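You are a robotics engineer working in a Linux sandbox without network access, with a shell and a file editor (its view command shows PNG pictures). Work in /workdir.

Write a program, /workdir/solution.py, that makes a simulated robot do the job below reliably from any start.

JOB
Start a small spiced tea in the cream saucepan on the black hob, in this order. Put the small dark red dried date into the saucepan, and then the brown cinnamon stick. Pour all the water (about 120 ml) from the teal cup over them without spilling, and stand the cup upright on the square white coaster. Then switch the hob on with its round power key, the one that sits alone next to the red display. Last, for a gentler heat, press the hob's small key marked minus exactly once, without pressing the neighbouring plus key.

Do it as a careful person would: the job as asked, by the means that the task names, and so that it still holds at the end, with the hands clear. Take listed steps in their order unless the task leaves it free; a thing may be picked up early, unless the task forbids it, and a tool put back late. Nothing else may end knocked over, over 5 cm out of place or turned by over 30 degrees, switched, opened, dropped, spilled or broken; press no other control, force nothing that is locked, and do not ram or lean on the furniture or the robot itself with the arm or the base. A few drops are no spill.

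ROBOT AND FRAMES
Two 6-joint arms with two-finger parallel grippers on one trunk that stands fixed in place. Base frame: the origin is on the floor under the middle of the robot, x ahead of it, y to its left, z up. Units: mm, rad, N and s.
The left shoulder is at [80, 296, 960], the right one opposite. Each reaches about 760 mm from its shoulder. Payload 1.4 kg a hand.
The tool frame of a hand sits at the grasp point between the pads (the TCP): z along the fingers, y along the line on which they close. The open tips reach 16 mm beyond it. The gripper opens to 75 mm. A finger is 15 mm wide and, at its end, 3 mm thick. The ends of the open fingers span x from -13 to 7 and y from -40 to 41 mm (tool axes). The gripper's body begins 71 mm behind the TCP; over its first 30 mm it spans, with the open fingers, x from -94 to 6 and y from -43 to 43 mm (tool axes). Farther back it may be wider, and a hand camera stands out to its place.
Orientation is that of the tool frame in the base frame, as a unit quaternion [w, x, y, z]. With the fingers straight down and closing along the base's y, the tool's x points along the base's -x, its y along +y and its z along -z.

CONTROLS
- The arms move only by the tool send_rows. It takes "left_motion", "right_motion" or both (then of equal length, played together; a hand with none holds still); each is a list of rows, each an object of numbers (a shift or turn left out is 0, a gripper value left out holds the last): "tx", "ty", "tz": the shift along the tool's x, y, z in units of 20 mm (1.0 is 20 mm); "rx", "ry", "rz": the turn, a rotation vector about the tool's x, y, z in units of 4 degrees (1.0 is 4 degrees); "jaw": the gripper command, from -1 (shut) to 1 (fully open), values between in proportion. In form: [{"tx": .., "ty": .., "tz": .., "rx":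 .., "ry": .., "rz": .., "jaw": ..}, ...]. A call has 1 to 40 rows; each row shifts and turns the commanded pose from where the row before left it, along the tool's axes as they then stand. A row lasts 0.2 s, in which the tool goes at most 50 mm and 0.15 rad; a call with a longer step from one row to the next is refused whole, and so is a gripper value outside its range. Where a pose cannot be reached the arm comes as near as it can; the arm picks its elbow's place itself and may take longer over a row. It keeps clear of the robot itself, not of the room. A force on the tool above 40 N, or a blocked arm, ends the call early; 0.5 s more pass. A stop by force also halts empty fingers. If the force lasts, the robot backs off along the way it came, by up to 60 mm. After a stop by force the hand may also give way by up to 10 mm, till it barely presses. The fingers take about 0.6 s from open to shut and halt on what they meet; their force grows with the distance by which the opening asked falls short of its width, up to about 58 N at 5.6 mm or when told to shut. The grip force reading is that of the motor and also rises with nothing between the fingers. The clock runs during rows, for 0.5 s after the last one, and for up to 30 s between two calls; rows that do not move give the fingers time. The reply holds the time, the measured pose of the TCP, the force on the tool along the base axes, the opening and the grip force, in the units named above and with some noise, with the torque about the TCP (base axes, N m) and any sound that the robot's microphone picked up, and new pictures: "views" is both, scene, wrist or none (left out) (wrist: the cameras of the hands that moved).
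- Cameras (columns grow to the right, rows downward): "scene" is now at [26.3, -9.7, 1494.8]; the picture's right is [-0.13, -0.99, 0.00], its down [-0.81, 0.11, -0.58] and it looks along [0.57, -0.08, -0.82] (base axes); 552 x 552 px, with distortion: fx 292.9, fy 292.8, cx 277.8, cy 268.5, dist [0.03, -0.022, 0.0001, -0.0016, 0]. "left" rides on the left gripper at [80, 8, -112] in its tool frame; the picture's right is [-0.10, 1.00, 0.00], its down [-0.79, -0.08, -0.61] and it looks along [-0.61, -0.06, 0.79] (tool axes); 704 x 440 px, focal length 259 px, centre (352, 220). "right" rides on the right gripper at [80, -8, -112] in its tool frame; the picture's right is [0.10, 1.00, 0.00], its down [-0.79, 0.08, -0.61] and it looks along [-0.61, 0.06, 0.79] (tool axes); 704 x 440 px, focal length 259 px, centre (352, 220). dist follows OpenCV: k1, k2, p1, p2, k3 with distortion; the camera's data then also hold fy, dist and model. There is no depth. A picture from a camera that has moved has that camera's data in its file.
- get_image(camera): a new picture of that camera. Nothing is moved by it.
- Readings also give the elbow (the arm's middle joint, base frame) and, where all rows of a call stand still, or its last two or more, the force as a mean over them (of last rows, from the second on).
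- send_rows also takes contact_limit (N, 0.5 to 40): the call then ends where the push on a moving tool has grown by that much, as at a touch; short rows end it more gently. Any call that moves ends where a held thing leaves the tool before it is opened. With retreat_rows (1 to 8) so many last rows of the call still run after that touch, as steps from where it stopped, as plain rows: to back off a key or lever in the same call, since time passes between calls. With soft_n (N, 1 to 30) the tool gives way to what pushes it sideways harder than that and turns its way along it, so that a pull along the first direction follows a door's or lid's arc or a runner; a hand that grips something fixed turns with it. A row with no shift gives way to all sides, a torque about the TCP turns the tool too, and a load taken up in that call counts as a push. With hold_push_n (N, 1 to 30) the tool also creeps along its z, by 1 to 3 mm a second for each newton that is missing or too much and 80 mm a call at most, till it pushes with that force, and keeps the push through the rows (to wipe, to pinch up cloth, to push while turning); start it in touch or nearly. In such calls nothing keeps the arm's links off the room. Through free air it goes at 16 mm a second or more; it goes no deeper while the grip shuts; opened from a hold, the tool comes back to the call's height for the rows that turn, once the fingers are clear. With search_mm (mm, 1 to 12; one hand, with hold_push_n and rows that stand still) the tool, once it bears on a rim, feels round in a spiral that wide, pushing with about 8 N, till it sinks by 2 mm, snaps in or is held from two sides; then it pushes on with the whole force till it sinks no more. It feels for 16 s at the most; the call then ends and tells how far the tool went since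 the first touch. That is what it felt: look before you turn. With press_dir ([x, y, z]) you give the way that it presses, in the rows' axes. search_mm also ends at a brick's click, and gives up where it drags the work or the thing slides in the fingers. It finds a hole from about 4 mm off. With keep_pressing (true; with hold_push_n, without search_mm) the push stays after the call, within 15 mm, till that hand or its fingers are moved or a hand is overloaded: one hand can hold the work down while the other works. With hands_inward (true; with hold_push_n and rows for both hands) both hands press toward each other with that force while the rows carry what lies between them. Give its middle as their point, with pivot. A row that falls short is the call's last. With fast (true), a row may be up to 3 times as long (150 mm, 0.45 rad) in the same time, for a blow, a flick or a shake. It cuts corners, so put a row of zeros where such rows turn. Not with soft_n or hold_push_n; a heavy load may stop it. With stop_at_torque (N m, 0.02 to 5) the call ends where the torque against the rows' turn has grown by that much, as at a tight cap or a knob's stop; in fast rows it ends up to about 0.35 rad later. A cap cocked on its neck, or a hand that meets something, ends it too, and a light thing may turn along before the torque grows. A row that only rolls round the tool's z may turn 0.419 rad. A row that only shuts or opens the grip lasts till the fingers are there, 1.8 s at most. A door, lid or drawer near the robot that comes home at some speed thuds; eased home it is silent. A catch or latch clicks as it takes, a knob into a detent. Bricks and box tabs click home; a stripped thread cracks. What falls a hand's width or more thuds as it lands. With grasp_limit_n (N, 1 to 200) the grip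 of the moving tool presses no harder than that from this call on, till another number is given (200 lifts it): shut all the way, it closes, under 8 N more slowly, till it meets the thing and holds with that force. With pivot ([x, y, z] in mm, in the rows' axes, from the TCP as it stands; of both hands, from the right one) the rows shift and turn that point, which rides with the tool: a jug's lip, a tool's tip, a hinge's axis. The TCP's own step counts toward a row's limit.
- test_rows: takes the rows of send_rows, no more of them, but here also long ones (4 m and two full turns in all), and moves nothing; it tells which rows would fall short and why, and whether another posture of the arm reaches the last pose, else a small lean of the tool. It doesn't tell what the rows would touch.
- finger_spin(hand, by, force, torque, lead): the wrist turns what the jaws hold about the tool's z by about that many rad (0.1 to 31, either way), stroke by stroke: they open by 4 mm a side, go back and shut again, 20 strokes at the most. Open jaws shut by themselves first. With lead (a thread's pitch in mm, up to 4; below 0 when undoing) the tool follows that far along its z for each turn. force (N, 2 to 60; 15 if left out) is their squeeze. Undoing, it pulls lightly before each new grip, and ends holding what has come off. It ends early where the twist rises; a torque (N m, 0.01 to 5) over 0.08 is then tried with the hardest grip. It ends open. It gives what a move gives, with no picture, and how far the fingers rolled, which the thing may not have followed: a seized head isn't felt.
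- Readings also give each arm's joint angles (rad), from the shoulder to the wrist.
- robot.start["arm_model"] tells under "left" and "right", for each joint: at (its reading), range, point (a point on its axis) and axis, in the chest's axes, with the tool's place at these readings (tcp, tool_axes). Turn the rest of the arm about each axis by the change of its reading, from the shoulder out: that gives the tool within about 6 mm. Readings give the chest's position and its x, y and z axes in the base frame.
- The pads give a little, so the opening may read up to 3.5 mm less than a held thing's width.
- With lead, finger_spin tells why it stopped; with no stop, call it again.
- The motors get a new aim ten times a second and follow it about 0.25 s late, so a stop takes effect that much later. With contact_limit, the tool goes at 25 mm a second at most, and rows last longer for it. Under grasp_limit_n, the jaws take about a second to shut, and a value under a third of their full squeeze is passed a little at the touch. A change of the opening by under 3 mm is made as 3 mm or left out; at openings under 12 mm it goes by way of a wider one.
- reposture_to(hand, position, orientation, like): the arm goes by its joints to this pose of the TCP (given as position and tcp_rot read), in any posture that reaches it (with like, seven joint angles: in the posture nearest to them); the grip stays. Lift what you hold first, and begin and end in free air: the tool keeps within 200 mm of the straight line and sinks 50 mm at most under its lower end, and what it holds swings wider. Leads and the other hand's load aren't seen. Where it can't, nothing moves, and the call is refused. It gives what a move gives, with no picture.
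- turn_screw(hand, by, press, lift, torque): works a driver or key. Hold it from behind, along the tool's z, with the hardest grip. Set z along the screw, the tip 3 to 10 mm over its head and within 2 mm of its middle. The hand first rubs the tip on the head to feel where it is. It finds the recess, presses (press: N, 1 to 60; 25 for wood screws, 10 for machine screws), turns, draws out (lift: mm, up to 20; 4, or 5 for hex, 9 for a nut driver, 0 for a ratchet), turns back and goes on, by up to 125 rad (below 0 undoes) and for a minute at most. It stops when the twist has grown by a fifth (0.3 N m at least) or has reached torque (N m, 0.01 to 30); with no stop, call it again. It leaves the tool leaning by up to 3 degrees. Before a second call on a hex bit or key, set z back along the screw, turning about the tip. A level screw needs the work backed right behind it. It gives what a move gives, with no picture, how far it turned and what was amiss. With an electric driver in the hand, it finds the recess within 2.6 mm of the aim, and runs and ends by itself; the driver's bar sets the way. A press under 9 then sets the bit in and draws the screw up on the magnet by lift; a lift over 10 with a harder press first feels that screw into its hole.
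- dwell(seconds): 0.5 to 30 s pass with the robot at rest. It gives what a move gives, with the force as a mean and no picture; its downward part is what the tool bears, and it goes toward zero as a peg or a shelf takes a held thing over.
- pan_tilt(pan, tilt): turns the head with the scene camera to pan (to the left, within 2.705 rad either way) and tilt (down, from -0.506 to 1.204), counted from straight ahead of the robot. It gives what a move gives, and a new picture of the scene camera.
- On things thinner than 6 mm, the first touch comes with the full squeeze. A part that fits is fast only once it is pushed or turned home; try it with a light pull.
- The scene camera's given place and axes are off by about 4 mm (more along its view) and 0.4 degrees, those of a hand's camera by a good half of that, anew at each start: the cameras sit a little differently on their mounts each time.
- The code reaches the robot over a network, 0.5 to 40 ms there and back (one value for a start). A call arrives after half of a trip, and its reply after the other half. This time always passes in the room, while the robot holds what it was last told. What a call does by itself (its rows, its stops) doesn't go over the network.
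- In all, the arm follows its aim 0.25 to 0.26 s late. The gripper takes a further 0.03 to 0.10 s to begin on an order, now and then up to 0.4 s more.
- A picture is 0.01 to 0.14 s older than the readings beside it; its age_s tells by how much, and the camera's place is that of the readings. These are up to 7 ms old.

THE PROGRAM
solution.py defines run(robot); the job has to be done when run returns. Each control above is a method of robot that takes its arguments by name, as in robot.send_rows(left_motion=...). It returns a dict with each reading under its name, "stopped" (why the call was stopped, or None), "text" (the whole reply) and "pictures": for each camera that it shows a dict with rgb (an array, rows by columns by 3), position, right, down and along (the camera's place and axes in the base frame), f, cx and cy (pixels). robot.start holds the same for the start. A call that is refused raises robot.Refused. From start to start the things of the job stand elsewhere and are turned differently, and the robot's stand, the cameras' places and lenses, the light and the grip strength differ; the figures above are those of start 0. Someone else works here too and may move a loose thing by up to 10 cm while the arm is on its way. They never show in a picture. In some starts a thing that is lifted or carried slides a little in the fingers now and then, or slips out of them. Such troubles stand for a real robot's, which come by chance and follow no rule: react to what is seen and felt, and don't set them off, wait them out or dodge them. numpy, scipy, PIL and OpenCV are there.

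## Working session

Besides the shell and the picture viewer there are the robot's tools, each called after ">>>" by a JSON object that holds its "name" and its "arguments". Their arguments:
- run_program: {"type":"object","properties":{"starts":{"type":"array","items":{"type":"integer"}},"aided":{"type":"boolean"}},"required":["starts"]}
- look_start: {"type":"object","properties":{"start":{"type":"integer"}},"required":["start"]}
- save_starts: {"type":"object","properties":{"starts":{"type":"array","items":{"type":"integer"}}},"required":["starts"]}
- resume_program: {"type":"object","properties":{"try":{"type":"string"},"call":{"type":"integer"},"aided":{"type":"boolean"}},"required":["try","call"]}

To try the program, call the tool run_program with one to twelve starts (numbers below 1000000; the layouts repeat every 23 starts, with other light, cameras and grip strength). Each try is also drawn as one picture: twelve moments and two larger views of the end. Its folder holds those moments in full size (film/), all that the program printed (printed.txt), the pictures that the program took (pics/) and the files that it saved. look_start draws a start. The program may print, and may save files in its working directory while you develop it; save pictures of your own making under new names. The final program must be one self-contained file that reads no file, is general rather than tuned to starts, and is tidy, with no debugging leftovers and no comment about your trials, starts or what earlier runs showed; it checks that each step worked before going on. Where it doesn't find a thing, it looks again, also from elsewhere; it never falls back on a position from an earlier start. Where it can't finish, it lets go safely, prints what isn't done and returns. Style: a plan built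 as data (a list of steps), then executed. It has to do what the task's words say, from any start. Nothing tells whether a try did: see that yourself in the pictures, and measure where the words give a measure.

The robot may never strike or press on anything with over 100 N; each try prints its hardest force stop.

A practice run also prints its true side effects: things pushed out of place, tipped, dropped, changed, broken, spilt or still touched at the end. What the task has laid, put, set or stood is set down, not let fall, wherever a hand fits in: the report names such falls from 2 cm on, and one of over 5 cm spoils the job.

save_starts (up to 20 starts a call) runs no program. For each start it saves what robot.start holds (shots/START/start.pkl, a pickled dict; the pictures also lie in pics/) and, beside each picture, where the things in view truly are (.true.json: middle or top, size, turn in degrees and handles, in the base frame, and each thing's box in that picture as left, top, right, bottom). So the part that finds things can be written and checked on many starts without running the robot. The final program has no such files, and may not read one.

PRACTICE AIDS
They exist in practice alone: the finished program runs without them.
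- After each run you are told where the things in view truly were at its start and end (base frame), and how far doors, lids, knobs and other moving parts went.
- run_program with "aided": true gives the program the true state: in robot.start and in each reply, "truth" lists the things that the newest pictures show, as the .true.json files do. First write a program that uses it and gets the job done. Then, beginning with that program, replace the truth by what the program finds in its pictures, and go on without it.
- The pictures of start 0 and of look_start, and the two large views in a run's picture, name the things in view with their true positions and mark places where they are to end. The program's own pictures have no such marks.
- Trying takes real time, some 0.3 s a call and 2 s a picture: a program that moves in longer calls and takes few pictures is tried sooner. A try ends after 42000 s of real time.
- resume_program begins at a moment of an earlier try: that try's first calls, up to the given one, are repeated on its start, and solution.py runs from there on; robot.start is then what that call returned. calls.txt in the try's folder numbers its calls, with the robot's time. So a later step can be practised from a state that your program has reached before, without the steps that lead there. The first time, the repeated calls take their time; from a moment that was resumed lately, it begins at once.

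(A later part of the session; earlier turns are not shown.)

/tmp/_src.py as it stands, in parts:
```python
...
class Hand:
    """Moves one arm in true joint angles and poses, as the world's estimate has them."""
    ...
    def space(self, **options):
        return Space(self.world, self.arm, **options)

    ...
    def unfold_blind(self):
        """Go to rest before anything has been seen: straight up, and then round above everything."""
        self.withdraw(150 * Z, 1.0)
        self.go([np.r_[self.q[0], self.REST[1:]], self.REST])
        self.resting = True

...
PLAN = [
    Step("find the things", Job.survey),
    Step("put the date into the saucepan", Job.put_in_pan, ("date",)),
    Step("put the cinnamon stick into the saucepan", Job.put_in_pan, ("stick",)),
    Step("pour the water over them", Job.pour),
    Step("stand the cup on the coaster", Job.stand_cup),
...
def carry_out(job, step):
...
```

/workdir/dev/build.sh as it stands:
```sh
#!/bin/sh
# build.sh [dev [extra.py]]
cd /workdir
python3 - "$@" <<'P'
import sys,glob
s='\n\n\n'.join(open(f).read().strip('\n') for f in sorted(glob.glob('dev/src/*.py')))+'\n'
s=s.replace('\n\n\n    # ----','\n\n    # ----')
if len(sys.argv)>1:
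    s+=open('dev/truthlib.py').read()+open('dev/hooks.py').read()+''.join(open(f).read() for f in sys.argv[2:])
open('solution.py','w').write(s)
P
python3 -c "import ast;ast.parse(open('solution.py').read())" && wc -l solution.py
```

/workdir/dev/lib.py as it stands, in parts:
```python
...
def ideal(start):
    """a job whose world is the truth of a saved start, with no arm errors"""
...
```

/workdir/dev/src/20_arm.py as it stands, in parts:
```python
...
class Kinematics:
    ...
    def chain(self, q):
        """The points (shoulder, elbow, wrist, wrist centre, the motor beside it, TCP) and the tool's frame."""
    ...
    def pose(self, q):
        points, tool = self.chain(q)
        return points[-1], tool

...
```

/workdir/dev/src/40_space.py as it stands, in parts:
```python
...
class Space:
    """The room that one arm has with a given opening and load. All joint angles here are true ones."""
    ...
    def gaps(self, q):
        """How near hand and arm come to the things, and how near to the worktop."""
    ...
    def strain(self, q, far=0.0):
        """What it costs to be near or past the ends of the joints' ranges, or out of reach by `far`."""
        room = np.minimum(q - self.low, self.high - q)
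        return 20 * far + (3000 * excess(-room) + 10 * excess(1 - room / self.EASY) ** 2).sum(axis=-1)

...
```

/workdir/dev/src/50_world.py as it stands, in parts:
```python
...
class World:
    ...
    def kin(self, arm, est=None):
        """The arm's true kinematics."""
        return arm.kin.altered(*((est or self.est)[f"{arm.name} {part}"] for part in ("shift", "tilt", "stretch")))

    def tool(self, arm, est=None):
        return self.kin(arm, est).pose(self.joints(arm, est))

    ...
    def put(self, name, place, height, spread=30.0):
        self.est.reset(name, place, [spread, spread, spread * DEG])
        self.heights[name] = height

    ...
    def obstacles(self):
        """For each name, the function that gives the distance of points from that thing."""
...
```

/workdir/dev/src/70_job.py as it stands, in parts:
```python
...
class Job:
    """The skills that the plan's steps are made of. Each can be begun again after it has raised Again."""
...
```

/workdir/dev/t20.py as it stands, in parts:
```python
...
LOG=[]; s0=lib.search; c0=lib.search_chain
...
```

```bash
cd /workdir/dev && cat > t30.py <<'E'
from t20 import *
import t20
f0=Hand.go
def go(h,path,*a,**k):
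    f0(h,path,*a,**k); w=h.world; sp=h.space(); q=h.q
    (sh,elbow,wrist,centre,motor,tcp),tool=sp.kin.chain(q)
    hand=sp.hand[:,:3]@tool.T+tcp; links=wrist+(elbow-wrist)*sp.LINKS
    P=np.vstack([hand,links,centre,motor]); R=np.r_[sp.hand[:,3],np.full(10,42.)]; o=[]
    for name,f in w.obstacles().items():
        d=f(*P.T)-R; i=d.argmin()
        if d[i]<22: o.append('%s %.0f %s'%(name,d[i],sp.hand[i,:3].round().astype(int).tolist() if i<len(hand) else 'motor' if i==len(P)-1 else 'link'))
    f=sys._getframe(1); nm=[]
    while f and len(nm)<3: nm.append(f.f_code.co_name); f=f.f_back
    st=sp.strain(q)
    if o or st>3: print('   ','<'.join(nm),tcp.round(),q,'strain %.0f'%st,o)
Hand.go=go
for s in map(int,sys.argv[1:]):
    job=ideal(s); LOG.clear()
    for h in job.hands: h.calibrated=True
    for st in PLAN:
        if st.skill is Job.survey:
            for h in job.hands: h.unfold_blind()
        else: carry_out(job,st)
    print(s,LOG)
E
OMP_NUM_THREADS=1 python3 t30.py 17 3 5
```

```text
    travel<close_in<pick [ 351. -250.  847.] [ 0.28 -0.06  2.51  0.15  1.87  0.35] strain 0 ['robot 21 [87, -8, -121]']
    creep<close_in<pick [ 351. -250.  787.] [ 0.28  0.17  2.61 -0.18  1.87  0.35] strain 0 ['pan 17 [-77, -41, -40]', 'hob 15 [-22, -27, 8]', 'cup 15 [-37, 42, -44]', 'date 17 [3, -22, 16]', 'robot 21 [87, -8, -121]']
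    creep<pick<put_in_pan [ 351. -250.  768.] [ 0.28  0.26  2.63 -0.28  1.87  0.35] strain 0 ['pan 13 [-95, -45, -56]', 'hob 12 [6, -38, -32]', 'cup 10 [-56, 45, -56]', 'date 7 [3, -22, 16]', 'robot 21 [87, -8, -121]']
    creep<pick<put_in_pan [ 351. -250.  757.] [ 0.28  0.31  2.64 -0.35  1.87  0.35] strain 0 ['pan 11 [-95, -45, -56]', 'hob 11 [-40, -32, -8]', 'cup 11 [-56, 45, -56]', 'date 7 [3, -22, 16]', 'robot 21 [87, -8, -121]']
    back_off<pick<put_in_pan [ 351. -250.  847.] [ 0.28 -0.06  2.51  0.15  1.87  0.35] strain 0 ['robot 21 [87, -8, -121]']
    creep<put_in_pan<carry_out [ 435. -391.  817.] [-0.2   0.66  1.59  0.82  1.54 -0.45] strain 0 ['pan 3 [-14, 0, 23]', 'hob 5 [-14, 0, 23]']
    travel<close_in<pick [ 237. -119.  851.] [0.63 0.5  1.85 1.1  1.34 0.09] strain 0 ["kettle's handle 20 motor"]
    creep<close_in<pick [ 235. -119.  792.] [0.64 0.63 1.92 0.89 1.34 0.09] strain 0 ['cup 15 [-83, -32, -77]', 'stick 20 [-13, -17, 16]', "kettle's handle 14 motor"]
    creep<pick<put_in_pan [ 235. -119.  773.] [0.64 0.68 1.94 0.83 1.34 0.09] strain 0 ['cup 17 [-83, -32, -77]', 'stick 10 [-13, -17, 16]', 'robot 17 [87, 8, -121]', "kettle's handle 14 motor"]
    creep<pick<put_in_pan [ 235. -119.  762.] [0.64 0.71 1.94 0.8  1.34 0.09] strain 0 ['cup 18 [-83, -32, -77]', 'stick 9 [-31, 17, 0]', 'robot 14 [87, 8, -121]', "kettle's handle 14 motor"]
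    back_off<pick<put_in_pan [ 237. -119.  851.] [0.63 0.5  1.85 1.1  1.34 0.09] strain 0 ["kettle's handle 20 motor"]
    travel<close_in<put_in_pan [ 463. -446.  907.] [-0.17  0.39  1.73  0.66  1.81 -1.05] strain 0 ['pan 16 [26, 2, 31]', "pan's handle 18 [27, -6, 28]"]
    creep<put_in_pan<carry_out [ 450. -444.  847.] [-0.17  0.55  1.73  0.66  1.81 -1.05] strain 0 ['pan 7 [28, -6, 25]', "pan's handle 22 [27, -6, 28]"]
    creep<put_in_pan<carry_out [ 442. -443.  822.] [-0.17  0.61  1.73  0.66  1.81 -1.05] strain 0 ['pan 3 [26, 2, 31]', 'hob 5 [26, 2, 31]', 'date 16 [-40, 16, -8]']
    creep<close_in<take_cup [ 347. -133.  840.] [ 0.97  0.5   2.13  0.6   2.3  -1.45] strain 0 ['cup 12 [3, -38, 16]']
    creep<close_in<take_cup [ 360. -144.  821.] [ 0.92  0.54  2.16  0.47  2.3  -1.52] strain 0 ['cup 6 [3, -38, 16]']
    creep<take_cup<pour [ 378. -159.  795.] [ 0.84  0.62  2.19  0.3   2.3  -1.62] strain 0 ['cup 5 [4, -38, -7]']
    travel<close_in<pour [ 470. -272.  931.] [ 0.43  0.32  2.02  0.38  2.33 -1.47] strain 0 ['pan 20 [-25, 22, 51]']
    creep<pour<carry_out [ 487. -412.  940.] [ 0.02  0.22  2.26 -0.44  2.34 -0.2 ] strain 0 ['pan 20 [87, 8, -121]']
    back_off<pour<carry_out [ 470. -272.  931.] [ 0.43  0.32  2.02  0.38  2.33 -1.47] strain 0 ['pan 20 [-25, 22, 51]']
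    travel<close_in<stand_cup [230. -10. 859.] [0.61 0.54 1.96 0.84 0.86 1.28] strain 0 ["kettle's handle 21 motor"]
    creep<set_down<stand_cup [230. -10. 813.] [0.61 0.66 1.99 0.69 0.86 1.28] strain 0 ["kettle's handle 21 motor"]
    creep<set_down<stand_cup [230. -10. 795.] [0.61 0.72 1.99 0.63 0.86 1.28] strain 0 ["kettle's handle 21 motor"]
    press<carry_out<<module> [ 257. -538.  824.] [-0.89  0.22  2.23  0.41  1.47 -0.32] strain 0 ['hob 17 [3, 0, 16]']
    press<carry_out<<module> [ 259. -336.  824.] [-0.15 -0.12  2.58  0.55  1.84  1.1 ] strain 0 ['hob 17 [3, 0, 16]']
17 ['pinch 12', 'route 7', 'lowering 8 z17 r0', 'route 5', 'lowering 8 z17 r0', 'look_at 3', 'pinch 8', 'route 4', 'lowering 11 z19 r57', 'route 4', 'lowering 11 z19 r53', 'look_at 3', 'plan 0', 'route 5', 'pour 16', 'route 2', 'look_at 15', 'route 7', 'standing 42', 'route 35', 'route 41', 'press 1', 'route 7', 'press 3', 'route 5']
    travel<close_in<pick [499.  83. 846.] [ 0.68  0.66  1.71  0.43  2.   -1.82] strain 0 ['cup 20 [5, -32, -8]']
    creep<close_in<pick [518.  88. 791.] [ 0.64  0.81  1.68  0.28  1.98 -1.86] strain 0 ['hob 13 [3, 25, 16]', 'cup 11 [8, -45, -56]', 'date 20 [-13, -22, 16]']
    creep<pick<put_in_pan [524.  89. 774.] [ 0.63  0.86  1.67  0.24  1.98 -1.87] strain 0 ['pan 21 [3, 25, 16]', 'hob 10 [4, 28, 4]', 'cup 9 [8, -45, -56]', 'date 8 [-13, 22, 16]', 'stick 16 [-95, -45, -56]']
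    creep<pick<put_in_pan [527.  90. 764.] [ 0.63  0.9   1.65  0.22  1.98 -1.88] strain 0 ['pan 18 [3, 25, 16]', 'hob 8 [5, 32, -8]', 'cup 8 [8, -45, -56]', 'date 8 [3, 22, 16]', 'stick 8 [-95, -45, -56]']
    creep<put_in_pan<carry_out [642.  41. 815.] [0.42 1.17 0.79 0.46 1.59 0.03] strain 0 ['pan 4 [4, -1, 21]', 'hob 6 [4, -1, 21]', 'cup 13 [87, 8, -121]']
    creep<close_in<pick [365.  50. 787.] [0.71 0.62 1.79 0.59 1.85 1.11] strain 0 ['stick 22 [3, -17, 16]']
    creep<pick<put_in_pan [365.  50. 768.] [0.71 0.66 1.81 0.53 1.85 1.11] strain 0 ['stick 11 [3, -17, 16]']
    creep<pick<put_in_pan [365.  50. 757.] [0.71 0.69 1.82 0.5  1.85 1.11] strain 0 ['stick 11 [3, -17, 16]']
    creep<put_in_pan<carry_out [658.  73. 820.] [ 0.4   1.17  0.79  0.48  1.59 -0.45] strain 0 ['pan 3 [30, -3, 8]', 'hob 5 [30, -3, 8]', 'cup 9 [87, -8, -121]', 'date 15 [-13, -9, 16]']
    creep<close_in<take_cup [456. 136. 841.] [ 0.72  0.69  1.76  0.64  2.26 -1.66] strain 0 ['cup 11 [3, 38, 16]']
    creep<close_in<take_cup [467. 147. 822.] [ 0.68  0.73  1.77  0.55  2.25 -1.71] strain 0 ['cup 6 [3, 38, 16]']
    creep<take_cup<pour [483. 163. 795.] [ 0.63  0.8   1.78  0.43  2.25 -1.78] strain 0 ['cup 5 [4, 38, -7]']
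    creep<pour<carry_out [700.   5. 950.] [ 0.58  1.09  1.   -0.36  2.05 -0.78] strain 0 ['pan 20 [87, -8, -121]']
    withdraw<release<set_down [287.  69. 869.] [ 1.11  0.81  1.44  1.4   2.05 -0.69] strain 1 ['robot 20 [-95, -61, -56]']
    press<carry_out<<module> [ 629. -200.  822.] [ 0.17  1.03  0.96  0.62  1.57 -0.  ] strain 0 ['hob 17 [3, 0, 16]']
    press<carry_out<<module> [492. -59. 824.] [ 0.51  0.87  1.2   0.77  1.57 -0.  ] strain 0 ['hob 17 [3, 0, 16]']
3 ['pinch 32', 'route 10', 'lowering 11 z21 r0', 'route 5', 'lowering 11 z21 r0', 'look_at 5', 'pinch 0', 'lowering 13 z24 r34', 'route 4', 'lowering 13 z24 r34', 'look_at 6', 'plan 2', 'route 6', 'pour 19', 'route 3', 'look_at 8', 'route 4', 'standing 6', 'route 11', 'press 4', 'press 0']
    creep<close_in<pick [532. 105. 783.] [ 0.39  0.7   2.   -0.45  1.55 -0.02] strain 0 ['hob 15 [-13, -25, 16]', 'date 16 [3, 22, 16]']
    creep<pick<put_in_pan [532. 105. 764.] [ 0.39  0.76  2.   -0.51  1.55 -0.02] strain 0 ['hob 14 [-31, -29, 0]', 'date 10 [3, -22, 16]']
    creep<pick<put_in_pan [532. 105. 753.] [ 0.39  0.79  1.99 -0.54  1.55 -0.02] strain 0 ['hob 14 [-40, -32, -8]', 'date 10 [3, -22, 16]']
    creep<put_in_pan<carry_out [683.  75. 814.] [ 0.34  1.21  0.79  0.31  1.52 -0.05] strain 0 ['pan 5 [6, 1, 18]', 'hob 7 [6, 1, 18]']
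    creep<close_in<pick [417.  13. 787.] [0.68 0.76 1.56 0.5  1.57 0.01] strain 0 ['stick 22 [3, 17, 16]']
    creep<pick<put_in_pan [417.  13. 768.] [0.68 0.8  1.57 0.44 1.57 0.01] strain 0 ['hob 21 [-49, 17, -15]', 'stick 11 [3, -17, 16]']
    creep<pick<put_in_pan [417.  13. 757.] [0.68 0.82 1.58 0.41 1.57 0.01] strain 0 ['hob 15 [-59, 17, -23]', 'stick 11 [4, -17, 4]']
    creep<put_in_pan<carry_out [678.  40. 844.] [0.35 1.17 0.78 0.32 1.51 0.5 ] strain 0 ['pan 19 [-5, 32, -77]']
    creep<put_in_pan<carry_out [673.  42. 820.] [0.35 1.2  0.78 0.32 1.51 0.5 ] strain 0 ['pan 3 [30, 3, 7]', 'hob 5 [30, 3, 7]', 'date 15 [-11, 12, 4]']
    creep<close_in<take_cup [490. 201. 840.] [ 0.56  0.72  1.73  0.6   2.3  -1.7 ] strain 0 ['cup 12 [3, -38, 16]']
    creep<close_in<take_cup [500. 214. 821.] [ 0.52  0.76  1.75  0.51  2.29 -1.76] strain 0 ['cup 6 [3, -38, 16]']
    creep<take_cup<pour [514. 233. 795.] [ 0.46  0.83  1.75  0.38  2.29 -1.83] strain 0 ['cup 5 [4, -38, -7]']
    travel<close_in<pour [638. 121. 931.] [ 0.5   0.84  1.22  0.42  2.11 -1.88] strain 0 ['pan 20 [-36, -27, 42]']
    creep<pour<carry_out [706.  21. 941.] [ 0.33  1.02  1.   -0.11  1.03 -0.8 ] strain 0 ['pan 20 [87, -8, -121]']
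    back_off<pour<carry_out [638. 121. 931.] [ 0.5   0.84  1.22  0.42  2.11 -1.88] strain 0 ['pan 20 [-36, -27, 42]']
    press<carry_out<<module> [ 662. -164.  821.] [0.22 1.07 0.94 0.44 1.57 0.  ] strain 0 ['hob 17 [3, 0, 16]']
    press<carry_out<<module> [526. -24. 823.] [0.54 1.   0.98 0.78 1.57 0.  ] strain 0 ['hob 17 [3, 0, 16]']
5 ['pinch 15', 'route 8', 'route 9', 'lowering 9 z19 r0', 'route 5', 'lowering 9 z19 r0', 'look_at 5', 'pinch 0', 'lowering 14 z26 r33', 'route 3', 'lowering 14 z26 r33', 'look_at 6', 'plan 0', 'route 4', 'pour 18', 'route 4', 'look_at 8', 'route 3', 'standing 2', 'route 10', 'route 12', 'press 6', 'press 1']
```

```bash
cd /workdir/dev && cat > t31.py <<'E'
from t20 import *
import t20
r0=Space.route
def route(sp,a,b,margin):
    p=r0(sp,a,b,margin); Q=np.vstack([np.linspace(x,y,30) for x,y in zip([a,*p],p)])
    if sp.upright is not None:
        tilt=np.degrees(np.arccos((sp.kin.pose(Q)[1]@sp.upright)[:,2])); g=np.minimum(*sp.gaps(Q))
        print('    route',len(p),a,b,'tilt %.0f gap %.0f (%.0f %.0f)'%(tilt.max(),g.min(),g[0],g[-1]))
    return p
Space.route=route
for k,s in enumerate(map(int,sys.argv[1:])):
    job=ideal(s); LOG.clear()
    for h in job.hands: h.calibrated=True
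    for st in PLAN:
        if st.skill is Job.survey:
            for h in job.hands: h.unfold_blind()
        elif st.skill is Job.put_in_pan: job.world.put(st.arguments[0],job.world.est['pan'],52.0)
        elif st.skill is not Job.press: carry_out(job,st)
    print(s,LOG)
E
OMP_NUM_THREADS=1 python3 t31.py 17 17 17 17 17 17 6 6
```

```text
    route 2 [ 0.84  0.42  2.23  0.41  2.3  -1.7 ] [ 0.43  0.31  2.07  0.3   2.34 -1.55] tilt nan gap 21 (42 21)
    route 2 [ 0.43  0.31  2.07  0.3   2.34 -1.55] [ 1.33 -0.03  2.11  1.37  2.24 -1.88] tilt 30 gap 21 (21 50)
    route 2 [ 1.33 -0.03  2.11  1.37  2.24 -1.88] [0.61 0.54 1.96 0.84 0.86 1.28] tilt nan gap 21 (50 21)
17 ['plan 0', 'route 10', 'pour 16', 'route 2', 'look_at 19', 'route 4', 'standing 45', 'route 8', 'route 8', 'route 9']
    route 2 [ 0.84  0.41  2.24  0.39  2.3  -1.72] [ 0.43  0.25  2.12  0.25  2.25 -1.62] tilt 28 gap 31 (44 31)
    route 2 [ 0.43  0.25  2.12  0.25  2.25 -1.62] [ 1.39  0.6   1.26  0.97  2.01 -1.39] tilt 30 gap 31 (31 50)
    route 3 [ 1.39  0.6   1.26  0.97  2.01 -1.39] [0.61 0.54 1.96 0.84 0.86 1.28] tilt 33 gap 21 (50 21)
17 ['plan 0', 'route 10', 'pour 16', 'route 2', 'look_at 14', 'route 6', 'standing 42', 'route 25', 'route 25', 'route 8']
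    route 2 [ 0.84  0.5   2.1   0.57  2.3  -1.53] [ 0.44  0.32  2.    0.44  2.31 -1.42] tilt 28 gap 22 (26 22)
    route 2 [ 0.44  0.32  2.    0.44  2.31 -1.42] [ 0.53  0.53  1.54  1.36  1.8  -0.04] tilt 28 gap 22 (22 50)
    route 2 [ 0.53  0.53  1.54  1.36  1.8  -0.04] [0.61 0.54 1.96 0.84 0.86 1.28] tilt 28 gap 21 (50 21)
17 ['plan 0', 'route 10', 'route 12', 'pour 16', 'route 3', 'look_at 20', 'route 4', 'standing 36', 'route 3', 'route 8']
    route 2 [ 0.84  0.42  2.24  0.4   2.3  -1.71] [ 0.41  0.2   2.15  0.28  2.22 -1.61] tilt 28 gap 21 (43 21)
    route 2 [ 0.41  0.2   2.15  0.28  2.22 -1.61] [ 1.42  0.49  1.3   0.92  1.9  -1.68] tilt 30 gap 21 (21 51)
    route 3 [ 1.42  0.49  1.3   0.92  1.9  -1.68] [0.61 0.54 1.96 0.84 0.86 1.28] tilt nan gap 21 (51 21)
17 ['plan 0', 'route 10', 'route 10', 'pour 17', 'route 2', 'look_at 18', 'route 6', 'standing 43', 'route 20', 'route 12', 'route 8']
    route 2 [ 0.84  0.42  2.23  0.41  2.3  -1.7 ] [ 0.43  0.23  2.11  0.3   2.2  -1.61] tilt 28 gap 35 (42 37)
    route 2 [ 0.43  0.23  2.11  0.3   2.2  -1.61] [0.48 0.51 1.62 1.32 1.74 0.03] tilt 28 gap 37 (37 61)
    route 2 [0.48 0.51 1.62 1.32 1.74 0.03] [0.61 0.54 1.96 0.84 0.86 1.28] tilt 26 gap 21 (61 21)
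17 ['plan 0', 'route 10', 'pour 17', 'route 2', 'look_at 21', 'route 4', 'standing 35', 'route 4', 'route 9', 'route 10']
    route 2 [ 0.84  0.43  2.21  0.43  2.3  -1.67] [ 0.4   0.21  2.06  0.41  2.09 -1.6 ] tilt 28 gap 35 (40 37)
    route 2 [ 0.4   0.21  2.06  0.41  2.09 -1.6 ] [0.31 0.55 1.71 1.39 1.51 0.49] tilt 28 gap 37 (37 50)
    route 1 [0.31 0.55 1.71 1.39 1.51 0.49] [0.61 0.54 1.96 0.84 0.86 1.28] tilt 18 gap 21 (50 21)
17 ['plan 0', 'route 10', 'pour 17', 'route 3', 'look_at 17', 'route 6', 'standing 33', 'route 8']
    route 2 [ 0.53  0.66  1.8   0.54  2.26 -1.8 ] [ 0.57  0.75  1.33  0.41  2.05 -1.87] tilt 29 gap 22 (50 22)
    route 2 [ 0.57  0.75  1.33  0.41  2.05 -1.87] [ 1.11  0.46  1.77  0.61  2.16 -1.3 ] tilt 28 gap 22 (22 67)
    route 1 [ 1.11  0.46  1.77  0.61  2.16 -1.3 ] [ 1.    0.7   1.69  1.2   2.13 -0.84] tilt 28 gap 50 (67 50)
6 ['plan 1', 'route 9', 'pour 18', 'route 2', 'look_at 7', 'route 4', 'standing 5', 'route 11']
    route 2 [ 0.53  0.74  1.64  0.73  2.27 -1.61] [ 0.58  0.79  1.23  0.53  2.07 -1.78] tilt 28 gap 21 (50 21)
    route 2 [ 0.58  0.79  1.23  0.53  2.07 -1.78] [ 1.1   0.74  1.3   1.    2.21 -1.13] tilt 28 gap 21 (21 77)
    route 1 [ 1.1   0.74  1.3   1.    2.21 -1.13] [ 1.    0.7   1.7   1.19  2.13 -0.84] tilt 22 gap 50 (77 50)
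6 ['plan 1', 'route 9', 'pour 17', 'route 3', 'look_at 10', 'route 3', 'standing 4', 'route 11']/workdir/dev/t31.py:7: RuntimeWarning: invalid value encountered in arccos
  tilt=np.degrees(np.arccos((sp.kin.pose(Q)[1]@sp.upright)[:,2])); g=np.minimum(*sp.gaps(Q))
```

```bash
cd /workdir && dev/build.sh dev
```

```text
1914 solution.py
```

>>> {"name": "run_program", "arguments": {"starts": [86,85,72,83,74,61], "aided": true}}

```text
start 86: the program ran to its end; ended at 276 s after 120 calls; force stops 1, the hardest at 40 N; side effects: none; picture: runs/027_start86/film.png
truly, at the start (base frame, mm): dried jujube middle [361.0, -256.0, 749.0], turned -97.0 degrees; saucepan middle [466.0, -461.0, 832.0], turned -70.0 degrees; cinnamon quill middle [234.0, -116.0, 746.0], turned 121.0 degrees; tooth mug middle [378.0, -159.0, 790.0], turned -58.0 degrees; blank coaster middle [230.0, -10.0, 742.0], turned 4.0 degrees; hob minus key middle [260.0, -340.0, 788.0], slid to -0.0 (shut 0.0, open 2.0); hob plus key middle [260.0, -390.0, 788.0], slid to -0.0 (shut 0.0, open 2.0); induction hob middle [400.0, -440.0, 764.0], turned -90.0 degrees; water jug middle [610.0, -189.0, 860.0], turned -90.0 degrees; kettle lid middle [495.0, 43.0, 944.0], turned to -0.0 degrees (shut 0.0, open 82.0); electric kettle middle [471.0, 37.0, 848.0], turned -165.0 degrees; kettle switch middle [398.0, 18.0, 778.0], turned to 0.0 degrees (shut 0.0, open 14.0); kettle base middle [500.0, 45.0, 751.0], turned -165.0 degrees; soy sauce bottle middle [700.0, -420.0, 825.0], turned -90.0 degrees; induction hob cord middle [709.0, -220.0, 1014.0]; fish sauce bottle middle [700.0, -490.0, 870.0], turned -90.0 degrees
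truly, at the end (base frame, mm): saucepan middle [466.0, -461.0, 832.0], turned -70.0 degrees; tooth mug middle [230.0, -8.0, 794.0], turned 117.0 degrees; blank coaster middle [230.0, -10.0, 742.0], turned 4.0 degrees; hob power key middle [260.0, -540.0, 788.0], slid to -0.0 (shut 0.0, open 2.0); hob minus key middle [260.0, -340.0, 788.0], slid to -0.0 (shut 0.0, open 2.0); hob plus key middle [260.0, -390.0, 788.0], slid to -0.0 (shut 0.0, open 2.0); induction hob middle [400.0, -440.0, 764.0], turned -90.0 degrees; air fryer timer dial middle [391.0, -894.0, 1020.0], turned to 0.0 degrees (shut 0.0, open 270.0); air fryer temperature dial middle [470.0, -852.0, 1020.0], turned to 0.0 degrees (shut 0.0, open 270.0)
truly, parts that move: hob minus key slides from 0 (shut) to 2 (open) mm: -0 at the start, -0 to -0 on the way, -0 at the end; hob plus key slides from 0 (shut) to 2 (open) mm: -0 at the start, -0 to -0 on the way, -0 at the end; kettle lid turns from 0 (shut) to 82 (open) degrees: -0 at the start, -0 to -0 on the way, -0 at the end; kettle switch turns from 0 (shut) to 14 (open) degrees: 0 at the start, 0 to 0 on the way, 0 at the end; air fryer timer dial turns from 0 (shut) to 270 (open) degrees: 0 at the start, 0 to 0 on the way, 0 at the end; hob power key slides from 0 (shut) to 2 (open) mm: -0 at the start, -0 to -0 on the way, -0 at the end; air fryer temperature dial turns from 0 (shut) to 270 (open) degrees: 0 at the start, 0 to 0 on the way, 0 at the end; air fryer basket slides from 0 (shut) to 115 (open) mm: 0 at the start, 0 to 0 on the way, 0 at the end
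Trying again to put the date into the saucepan: the right arm was stopped: stopped in row 2 (right hand): the force on the tool passed its limit at 40 N (the readings are from after the stop); the commanded pose is now the measured one.
The tea is started.
cpu 58 s, looks 40

start 85: the program ran to its end; ended at 249 s after 121 calls; force stops 0; side effects: none; picture: runs/027_start85/film.png
truly, at the start (base frame, mm): dried jujube middle [516.0, 52.0, 749.0], turned -108.0 degrees; saucepan middle [797.0, 3.0, 832.0], turned -25.0 degrees; cinnamon quill middle [462.0, 28.0, 746.0], turned -121.0 degrees; tooth mug middle [523.0, 146.0, 790.0], turned -125.0 degrees; blank coaster middle [389.0, 100.0, 742.0], turned 136.0 degrees; hob power key middle [707.0, -198.0, 788.0], slid to -0.0 (shut 0.0, open 2.0); hob minus key middle [566.0, -57.0, 788.0], slid to -0.0 (shut 0.0, open 2.0); hob plus key middle [601.0, -92.0, 788.0], slid to -0.0 (shut 0.0, open 2.0); kettle switch middle [410.0, 294.0, 778.0], turned to 0.0 degrees (shut 0.0, open 14.0); electric kettle middle [448.0, 360.0, 848.0], turned -120.0 degrees; kettle lid middle [461.0, 381.0, 944.0], turned to -0.0 degrees (shut 0.0, open 82.0); kettle base middle [463.0, 385.0, 751.0], turned -120.0 degrees; chopstick middle [442.0, 237.0, 607.0], turned 45.0 degrees; chopstick middle [456.0, 223.0, 607.0], turned 45.0 degrees; chopstick middle [470.0, 209.0, 607.0], turned 45.0 degrees; chopstick middle [484.0, 194.0, 607.0], turned 45.0 degrees
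truly, at the end (base frame, mm): saucepan middle [795.0, 5.0, 832.0], turned -27.0 degrees; tooth mug middle [389.0, 102.0, 794.0], turned -117.0 degrees; blank coaster middle [389.0, 100.0, 742.0], turned 136.0 degrees; hob power key middle [707.0, -198.0, 788.0], slid to -0.0 (shut 0.0, open 2.0); hob minus key middle [566.0, -57.0, 788.0], slid to -0.0 (shut 0.0, open 2.0); hob plus key middle [601.0, -92.0, 788.0], slid to -0.0 (shut 0.0, open 2.0); kettle lid middle [461.0, 381.0, 944.0], turned to -0.0 degrees (shut 0.0, open 82.0)
truly, parts that move: hob power key slides from 0 (shut) to 2 (open) mm: -0 at the start, -0 to -0 on the way, -0 at the end; hob minus key slides from 0 (shut) to 2 (open) mm: -0 at the start, -0 to -0 on the way, -0 at the end; hob plus key slides from 0 (shut) to 2 (open) mm: -0 at the start, -0 to -0 on the way, -0 at the end; kettle switch turns from 0 (shut) to 14 (open) degrees: 0 at the start, 0 to 0 on the way, 0 at the end; kettle lid turns from 0 (shut) to 82 (open) degrees: -0 at the start, -0 to -0 on the way, -0 at the end; kitchen desk cutlery tray slides from 0 (shut) to 257 (open) mm: -0 at the start, -0 to -0 on the way, -0 at the end; air fryer timer dial turns from 0 (shut) to 270 (open) degrees: 0 at the start, 0 to 0 on the way, 0 at the end; air fryer temperature dial turns from 0 (shut) to 270 (open) degrees: 0 at the start, 0 to 0 on the way, 0 at the end
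The tea is started.
cpu 48 s, looks 38

start 72: the program ran to its end; ended at 258 s after 116 calls; force stops 0; side effects: none; picture: runs/027_start72/film.png
truly, at the start (base frame, mm): dried jujube middle [532.0, 86.0, 749.0], turned -19.0 degrees; saucepan middle [726.0, 3.0, 832.0], turned -25.0 degrees; cinnamon quill middle [373.0, 53.0, 746.0], turned 114.0 degrees; tooth mug middle [483.0, 163.0, 790.0], turned 84.0 degrees; blank coaster middle [308.0, 125.0, 742.0], turned -168.0 degrees; hob power key middle [636.0, -198.0, 788.0], slid to -0.0 (shut 0.0, open 2.0); hob minus key middle [495.0, -57.0, 788.0], slid to -0.0 (shut 0.0, open 2.0); hob plus key middle [530.0, -92.0, 788.0], slid to -0.0 (shut 0.0, open 2.0); kettle switch middle [339.0, 294.0, 778.0], turned to 0.0 degrees (shut 0.0, open 14.0); electric kettle middle [378.0, 360.0, 848.0], turned -120.0 degrees; kettle lid middle [390.0, 381.0, 944.0], turned to -0.0 degrees (shut 0.0, open 82.0); kettle base middle [392.0, 385.0, 751.0], turned -120.0 degrees; water jug middle [635.0, 298.0, 860.0], turned -45.0 degrees; chopstick middle [400.0, 209.0, 607.0], turned 45.0 degrees; chopstick middle [414.0, 194.0, 607.0], turned 45.0 degrees; chopstick middle [428.0, 180.0, 607.0], turned 45.0 degrees
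truly, at the end (base frame, mm): saucepan middle [726.0, 3.0, 832.0], turned -25.0 degrees; tooth mug middle [310.0, 126.0, 794.0], turned 104.0 degrees; blank coaster middle [308.0, 125.0, 742.0], turned -168.0 degrees; hob power key middle [636.0, -198.0, 788.0], slid to -0.0 (shut 0.0, open 2.0); hob minus key middle [495.0, -57.0, 788.0], slid to -0.0 (shut 0.0, open 2.0); hob plus key middle [530.0, -92.0, 788.0], slid to -0.0 (shut 0.0, open 2.0); kettle lid middle [390.0, 381.0, 944.0], turned to -0.0 degrees (shut 0.0, open 82.0); electric kettle middle [378.0, 360.0, 848.0], turned -120.0 degrees
truly, parts that move: hob power key slides from 0 (shut) to 2 (open) mm: -0 at the start, -0 to -0 on the way, -0 at the end; hob minus key slides from 0 (shut) to 2 (open) mm: -0 at the start, -0 to -0 on the way, -0 at the end; hob plus key slides from 0 (shut) to 2 (open) mm: -0 at the start, -0 to -0 on the way, -0 at the end; kettle switch turns from 0 (shut) to 14 (open) degrees: 0 at the start, 0 to 0 on the way, 0 at the end; kettle lid turns from 0 (shut) to 82 (open) degrees: -0 at the start, -0 to -0 on the way, -0 at the end; kitchen desk cutlery tray slides from 0 (shut) to 257 (open) mm: -0 at the start, -0 to -0 on the way, -0 at the end; air fryer temperature dial turns from 0 (shut) to 270 (open) degrees: 0 at the start, 0 to 0 on the way, 0 at the end; air fryer timer dial turns from 0 (shut) to 270 (open) degrees: 0 at the start, 0 to 0 on the way, 0 at the end
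The tea is started.
cpu 43 s, looks 37

start 83: the program ran to its end; ended at 256 s after 116 calls; force stops 0; side effects: none; picture: runs/027_start83/film.png
truly, at the start (base frame, mm): dried jujube middle [465.0, 70.0, 749.0], turned -16.0 degrees; saucepan middle [726.0, 3.0, 832.0], turned -25.0 degrees; cinnamon quill middle [373.0, 25.0, 746.0], turned -143.0 degrees; tooth mug middle [515.0, 187.0, 790.0], turned -44.0 degrees; blank coaster middle [327.0, 192.0, 742.0], turned 138.0 degrees; hob power key middle [636.0, -198.0, 788.0], slid to -0.0 (shut 0.0, open 2.0); hob minus key middle [495.0, -57.0, 788.0], slid to -0.0 (shut 0.0, open 2.0); hob plus key middle [530.0, -92.0, 788.0], slid to -0.0 (shut 0.0, open 2.0); kettle switch middle [339.0, 294.0, 778.0], turned to 0.0 degrees (shut 0.0, open 14.0); electric kettle middle [378.0, 360.0, 848.0], turned -120.0 degrees; kettle lid middle [390.0, 381.0, 944.0], turned to -0.0 degrees (shut 0.0, open 82.0); kettle base middle [392.0, 385.0, 751.0], turned -120.0 degrees; water jug middle [635.0, 298.0, 860.0], turned -45.0 degrees; chopstick middle [400.0, 209.0, 607.0], turned 45.0 degrees; chopstick middle [414.0, 194.0, 607.0], turned 45.0 degrees; chopstick middle [428.0, 180.0, 607.0], turned 45.0 degrees
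truly, at the end (base frame, mm): saucepan middle [726.0, 3.0, 832.0], turned -25.0 degrees; tooth mug middle [329.0, 191.0, 794.0], turned -22.0 degrees; blank coaster middle [327.0, 192.0, 742.0], turned 138.0 degrees; hob power key middle [636.0, -198.0, 788.0], slid to -0.0 (shut 0.0, open 2.0); hob minus key middle [495.0, -57.0, 788.0], slid to -0.0 (shut 0.0, open 2.0); hob plus key middle [530.0, -92.0, 788.0], slid to -0.0 (shut 0.0, open 2.0); kettle lid middle [390.0, 381.0, 944.0], turned to -0.0 degrees (shut 0.0, open 82.0); electric kettle middle [378.0, 360.0, 848.0], turned -120.0 degrees
truly, parts that move: hob power key slides from 0 (shut) to 2 (open) mm: -0 at the start, -0 to -0 on the way, -0 at the end; hob minus key slides from 0 (shut) to 2 (open) mm: -0 at the start, -0 to -0 on the way, -0 at the end; hob plus key slides from 0 (shut) to 2 (open) mm: -0 at the start, -0 to -0 on the way, -0 at the end; kettle switch turns from 0 (shut) to 14 (open) degrees: 0 at the start, 0 to 0 on the way, 0 at the end; kettle lid turns from 0 (shut) to 82 (open) degrees: -0 at the start, -0 to -0 on the way, -0 at the end; kitchen desk cutlery tray slides from 0 (shut) to 257 (open) mm: -0 at the start, -0 to -0 on the way, -0 at the end; air fryer temperature dial turns from 0 (shut) to 270 (open) degrees: 0 at the start, 0 to 0 on the way, 0 at the end; air fryer timer dial turns from 0 (shut) to 270 (open) degrees: 0 at the start, 0 to 0 on the way, 0 at the end
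The tea is started.
cpu 44 s, looks 37

start 74: the program ran to its end; ended at 272 s after 127 calls; force stops 0; side effects: none; picture: runs/027_start74/film.png
truly, at the start (base frame, mm): dried jujube middle [543.0, 100.0, 749.0], turned 106.0 degrees; saucepan middle [761.0, 39.0, 832.0], turned -25.0 degrees; cinnamon quill middle [424.0, 8.0, 746.0], turned 52.0 degrees; tooth mug middle [514.0, 233.0, 790.0], turned 113.0 degrees; blank coaster middle [317.0, 187.0, 742.0], turned 63.0 degrees; hob power key middle [672.0, -163.0, 788.0], slid to -0.0 (shut 0.0, open 2.0); hob minus key middle [530.0, -21.0, 788.0], slid to -0.0 (shut 0.0, open 2.0); hob plus key middle [566.0, -57.0, 788.0], slid to -0.0 (shut 0.0, open 2.0); kettle switch middle [375.0, 329.0, 778.0], turned to 0.0 degrees (shut 0.0, open 14.0); electric kettle middle [413.0, 395.0, 848.0], turned -120.0 degrees; kettle lid middle [426.0, 416.0, 944.0], turned to -0.0 degrees (shut 0.0, open 82.0); kettle base middle [428.0, 421.0, 751.0], turned -120.0 degrees; chopstick middle [435.0, 244.0, 607.0], turned 45.0 degrees; chopstick middle [449.0, 230.0, 607.0], turned 45.0 degrees; chopstick middle [463.0, 216.0, 607.0], turned 45.0 degrees; chopstick middle [477.0, 202.0, 607.0], turned 45.0 degrees
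truly, at the end (base frame, mm): saucepan middle [761.0, 39.0, 832.0], turned -25.0 degrees; tooth mug middle [318.0, 188.0, 794.0], turned 117.0 degrees; blank coaster middle [317.0, 187.0, 742.0], turned 63.0 degrees; hob power key middle [672.0, -163.0, 788.0], slid to -0.0 (shut 0.0, open 2.0); hob minus key middle [530.0, -21.0, 788.0], slid to -0.0 (shut 0.0, open 2.0); hob plus key middle [566.0, -57.0, 788.0], slid to -0.0 (shut 0.0, open 2.0); kettle lid middle [426.0, 416.0, 944.0], turned to -0.0 degrees (shut 0.0, open 82.0); electric kettle middle [413.0, 395.0, 848.0], turned -120.0 degrees; kettle switch middle [375.0, 329.0, 778.0], turned to 0.0 degrees (shut 0.0, open 14.0)
truly, parts that move: hob power key slides from 0 (shut) to 2 (open) mm: -0 at the start, -0 to -0 on the way, -0 at the end; hob minus key slides from 0 (shut) to 2 (open) mm: -0 at the start, -0 to -0 on the way, -0 at the end; hob plus key slides from 0 (shut) to 2 (open) mm: -0 at the start, -0 to -0 on the way, -0 at the end; kettle switch turns from 0 (shut) to 14 (open) degrees: 0 at the start, 0 to 0 on the way, 0 at the end; kettle lid turns from 0 (shut) to 82 (open) degrees: -0 at the start, -0 to -0 on the way, -0 at the end; kitchen desk cutlery tray slides from 0 (shut) to 257 (open) mm: -0 at the start, -0 to -0 on the way, -0 at the end; air fryer temperature dial turns from 0 (shut) to 270 (open) degrees: 0 at the start, 0 to 0 on the way, 0 at the end; air fryer timer dial turns from 0 (shut) to 270 (open) degrees: 0 at the start, 0 to 0 on the way, 0 at the end
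The tea is started.
cpu 45 s, looks 42

start 61: the program ran to its end; ended at 257 s after 119 calls; force stops 0; side effects: none; picture: runs/027_start61/film.png
truly, at the start (base frame, mm): dried jujube middle [460.0, 17.0, 749.0], turned 42.0 degrees; saucepan middle [761.0, 39.0, 832.0], turned -25.0 degrees; cinnamon quill middle [461.0, 109.0, 746.0], turned -25.0 degrees; tooth mug middle [518.0, 198.0, 790.0], turned -172.0 degrees; blank coaster middle [321.0, 216.0, 742.0], turned 174.0 degrees; hob power key middle [672.0, -163.0, 788.0], slid to -0.0 (shut 0.0, open 2.0); hob minus key middle [530.0, -21.0, 788.0], slid to -0.0 (shut 0.0, open 2.0); hob plus key middle [566.0, -57.0, 788.0], slid to -0.0 (shut 0.0, open 2.0); kettle switch middle [375.0, 329.0, 778.0], turned to 0.0 degrees (shut 0.0, open 14.0); electric kettle middle [413.0, 395.0, 848.0], turned -120.0 degrees; kettle lid middle [426.0, 416.0, 944.0], turned to -0.0 degrees (shut 0.0, open 82.0); kettle base middle [428.0, 421.0, 751.0], turned -120.0 degrees; chopstick middle [435.0, 244.0, 607.0], turned 45.0 degrees; chopstick middle [449.0, 230.0, 607.0], turned 45.0 degrees; chopstick middle [463.0, 216.0, 607.0], turned 45.0 degrees; chopstick middle [477.0, 202.0, 607.0], turned 45.0 degrees
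truly, at the end (base frame, mm): saucepan middle [761.0, 39.0, 832.0], turned -25.0 degrees; tooth mug middle [321.0, 216.0, 794.0], turned -148.0 degrees; blank coaster middle [321.0, 216.0, 742.0], turned 174.0 degrees; hob power key middle [672.0, -163.0, 788.0], slid to -0.0 (shut 0.0, open 2.0); hob minus key middle [530.0, -21.0, 788.0], slid to -0.0 (shut 0.0, open 2.0); hob plus key middle [566.0, -57.0, 788.0], slid to -0.0 (shut 0.0, open 2.0); kettle lid middle [426.0, 416.0, 944.0], turned to -0.0 degrees (shut 0.0, open 82.0); electric kettle middle [413.0, 395.0, 848.0], turned -120.0 degrees
truly, parts that move: hob power key slides from 0 (shut) to 2 (open) mm: -0 at the start, -0 to -0 on the way, -0 at the end; hob minus key slides from 0 (shut) to 2 (open) mm: -0 at the start, -0 to -0 on the way, -0 at the end; hob plus key slides from 0 (shut) to 2 (open) mm: -0 at the start, -0 to -0 on the way, -0 at the end; kettle switch turns from 0 (shut) to 14 (open) degrees: 0 at the start, 0 to 0 on the way, 0 at the end; kettle lid turns from 0 (shut) to 82 (open) degrees: -0 at the start, -0 to -0 on the way, -0 at the end; kitchen desk cutlery tray slides from 0 (shut) to 257 (open) mm: -0 at the start, -0 to -0 on the way, -0 at the end; air fryer temperature dial turns from 0 (shut) to 270 (open) degrees: 0 at the start, 0 to 0 on the way, 0 at the end; air fryer timer dial turns from 0 (shut) to 270 (open) degrees: 0 at the start, 0 to 0 on the way, 0 at the end
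The tea is started.
cpu 45 s, looks 37
```

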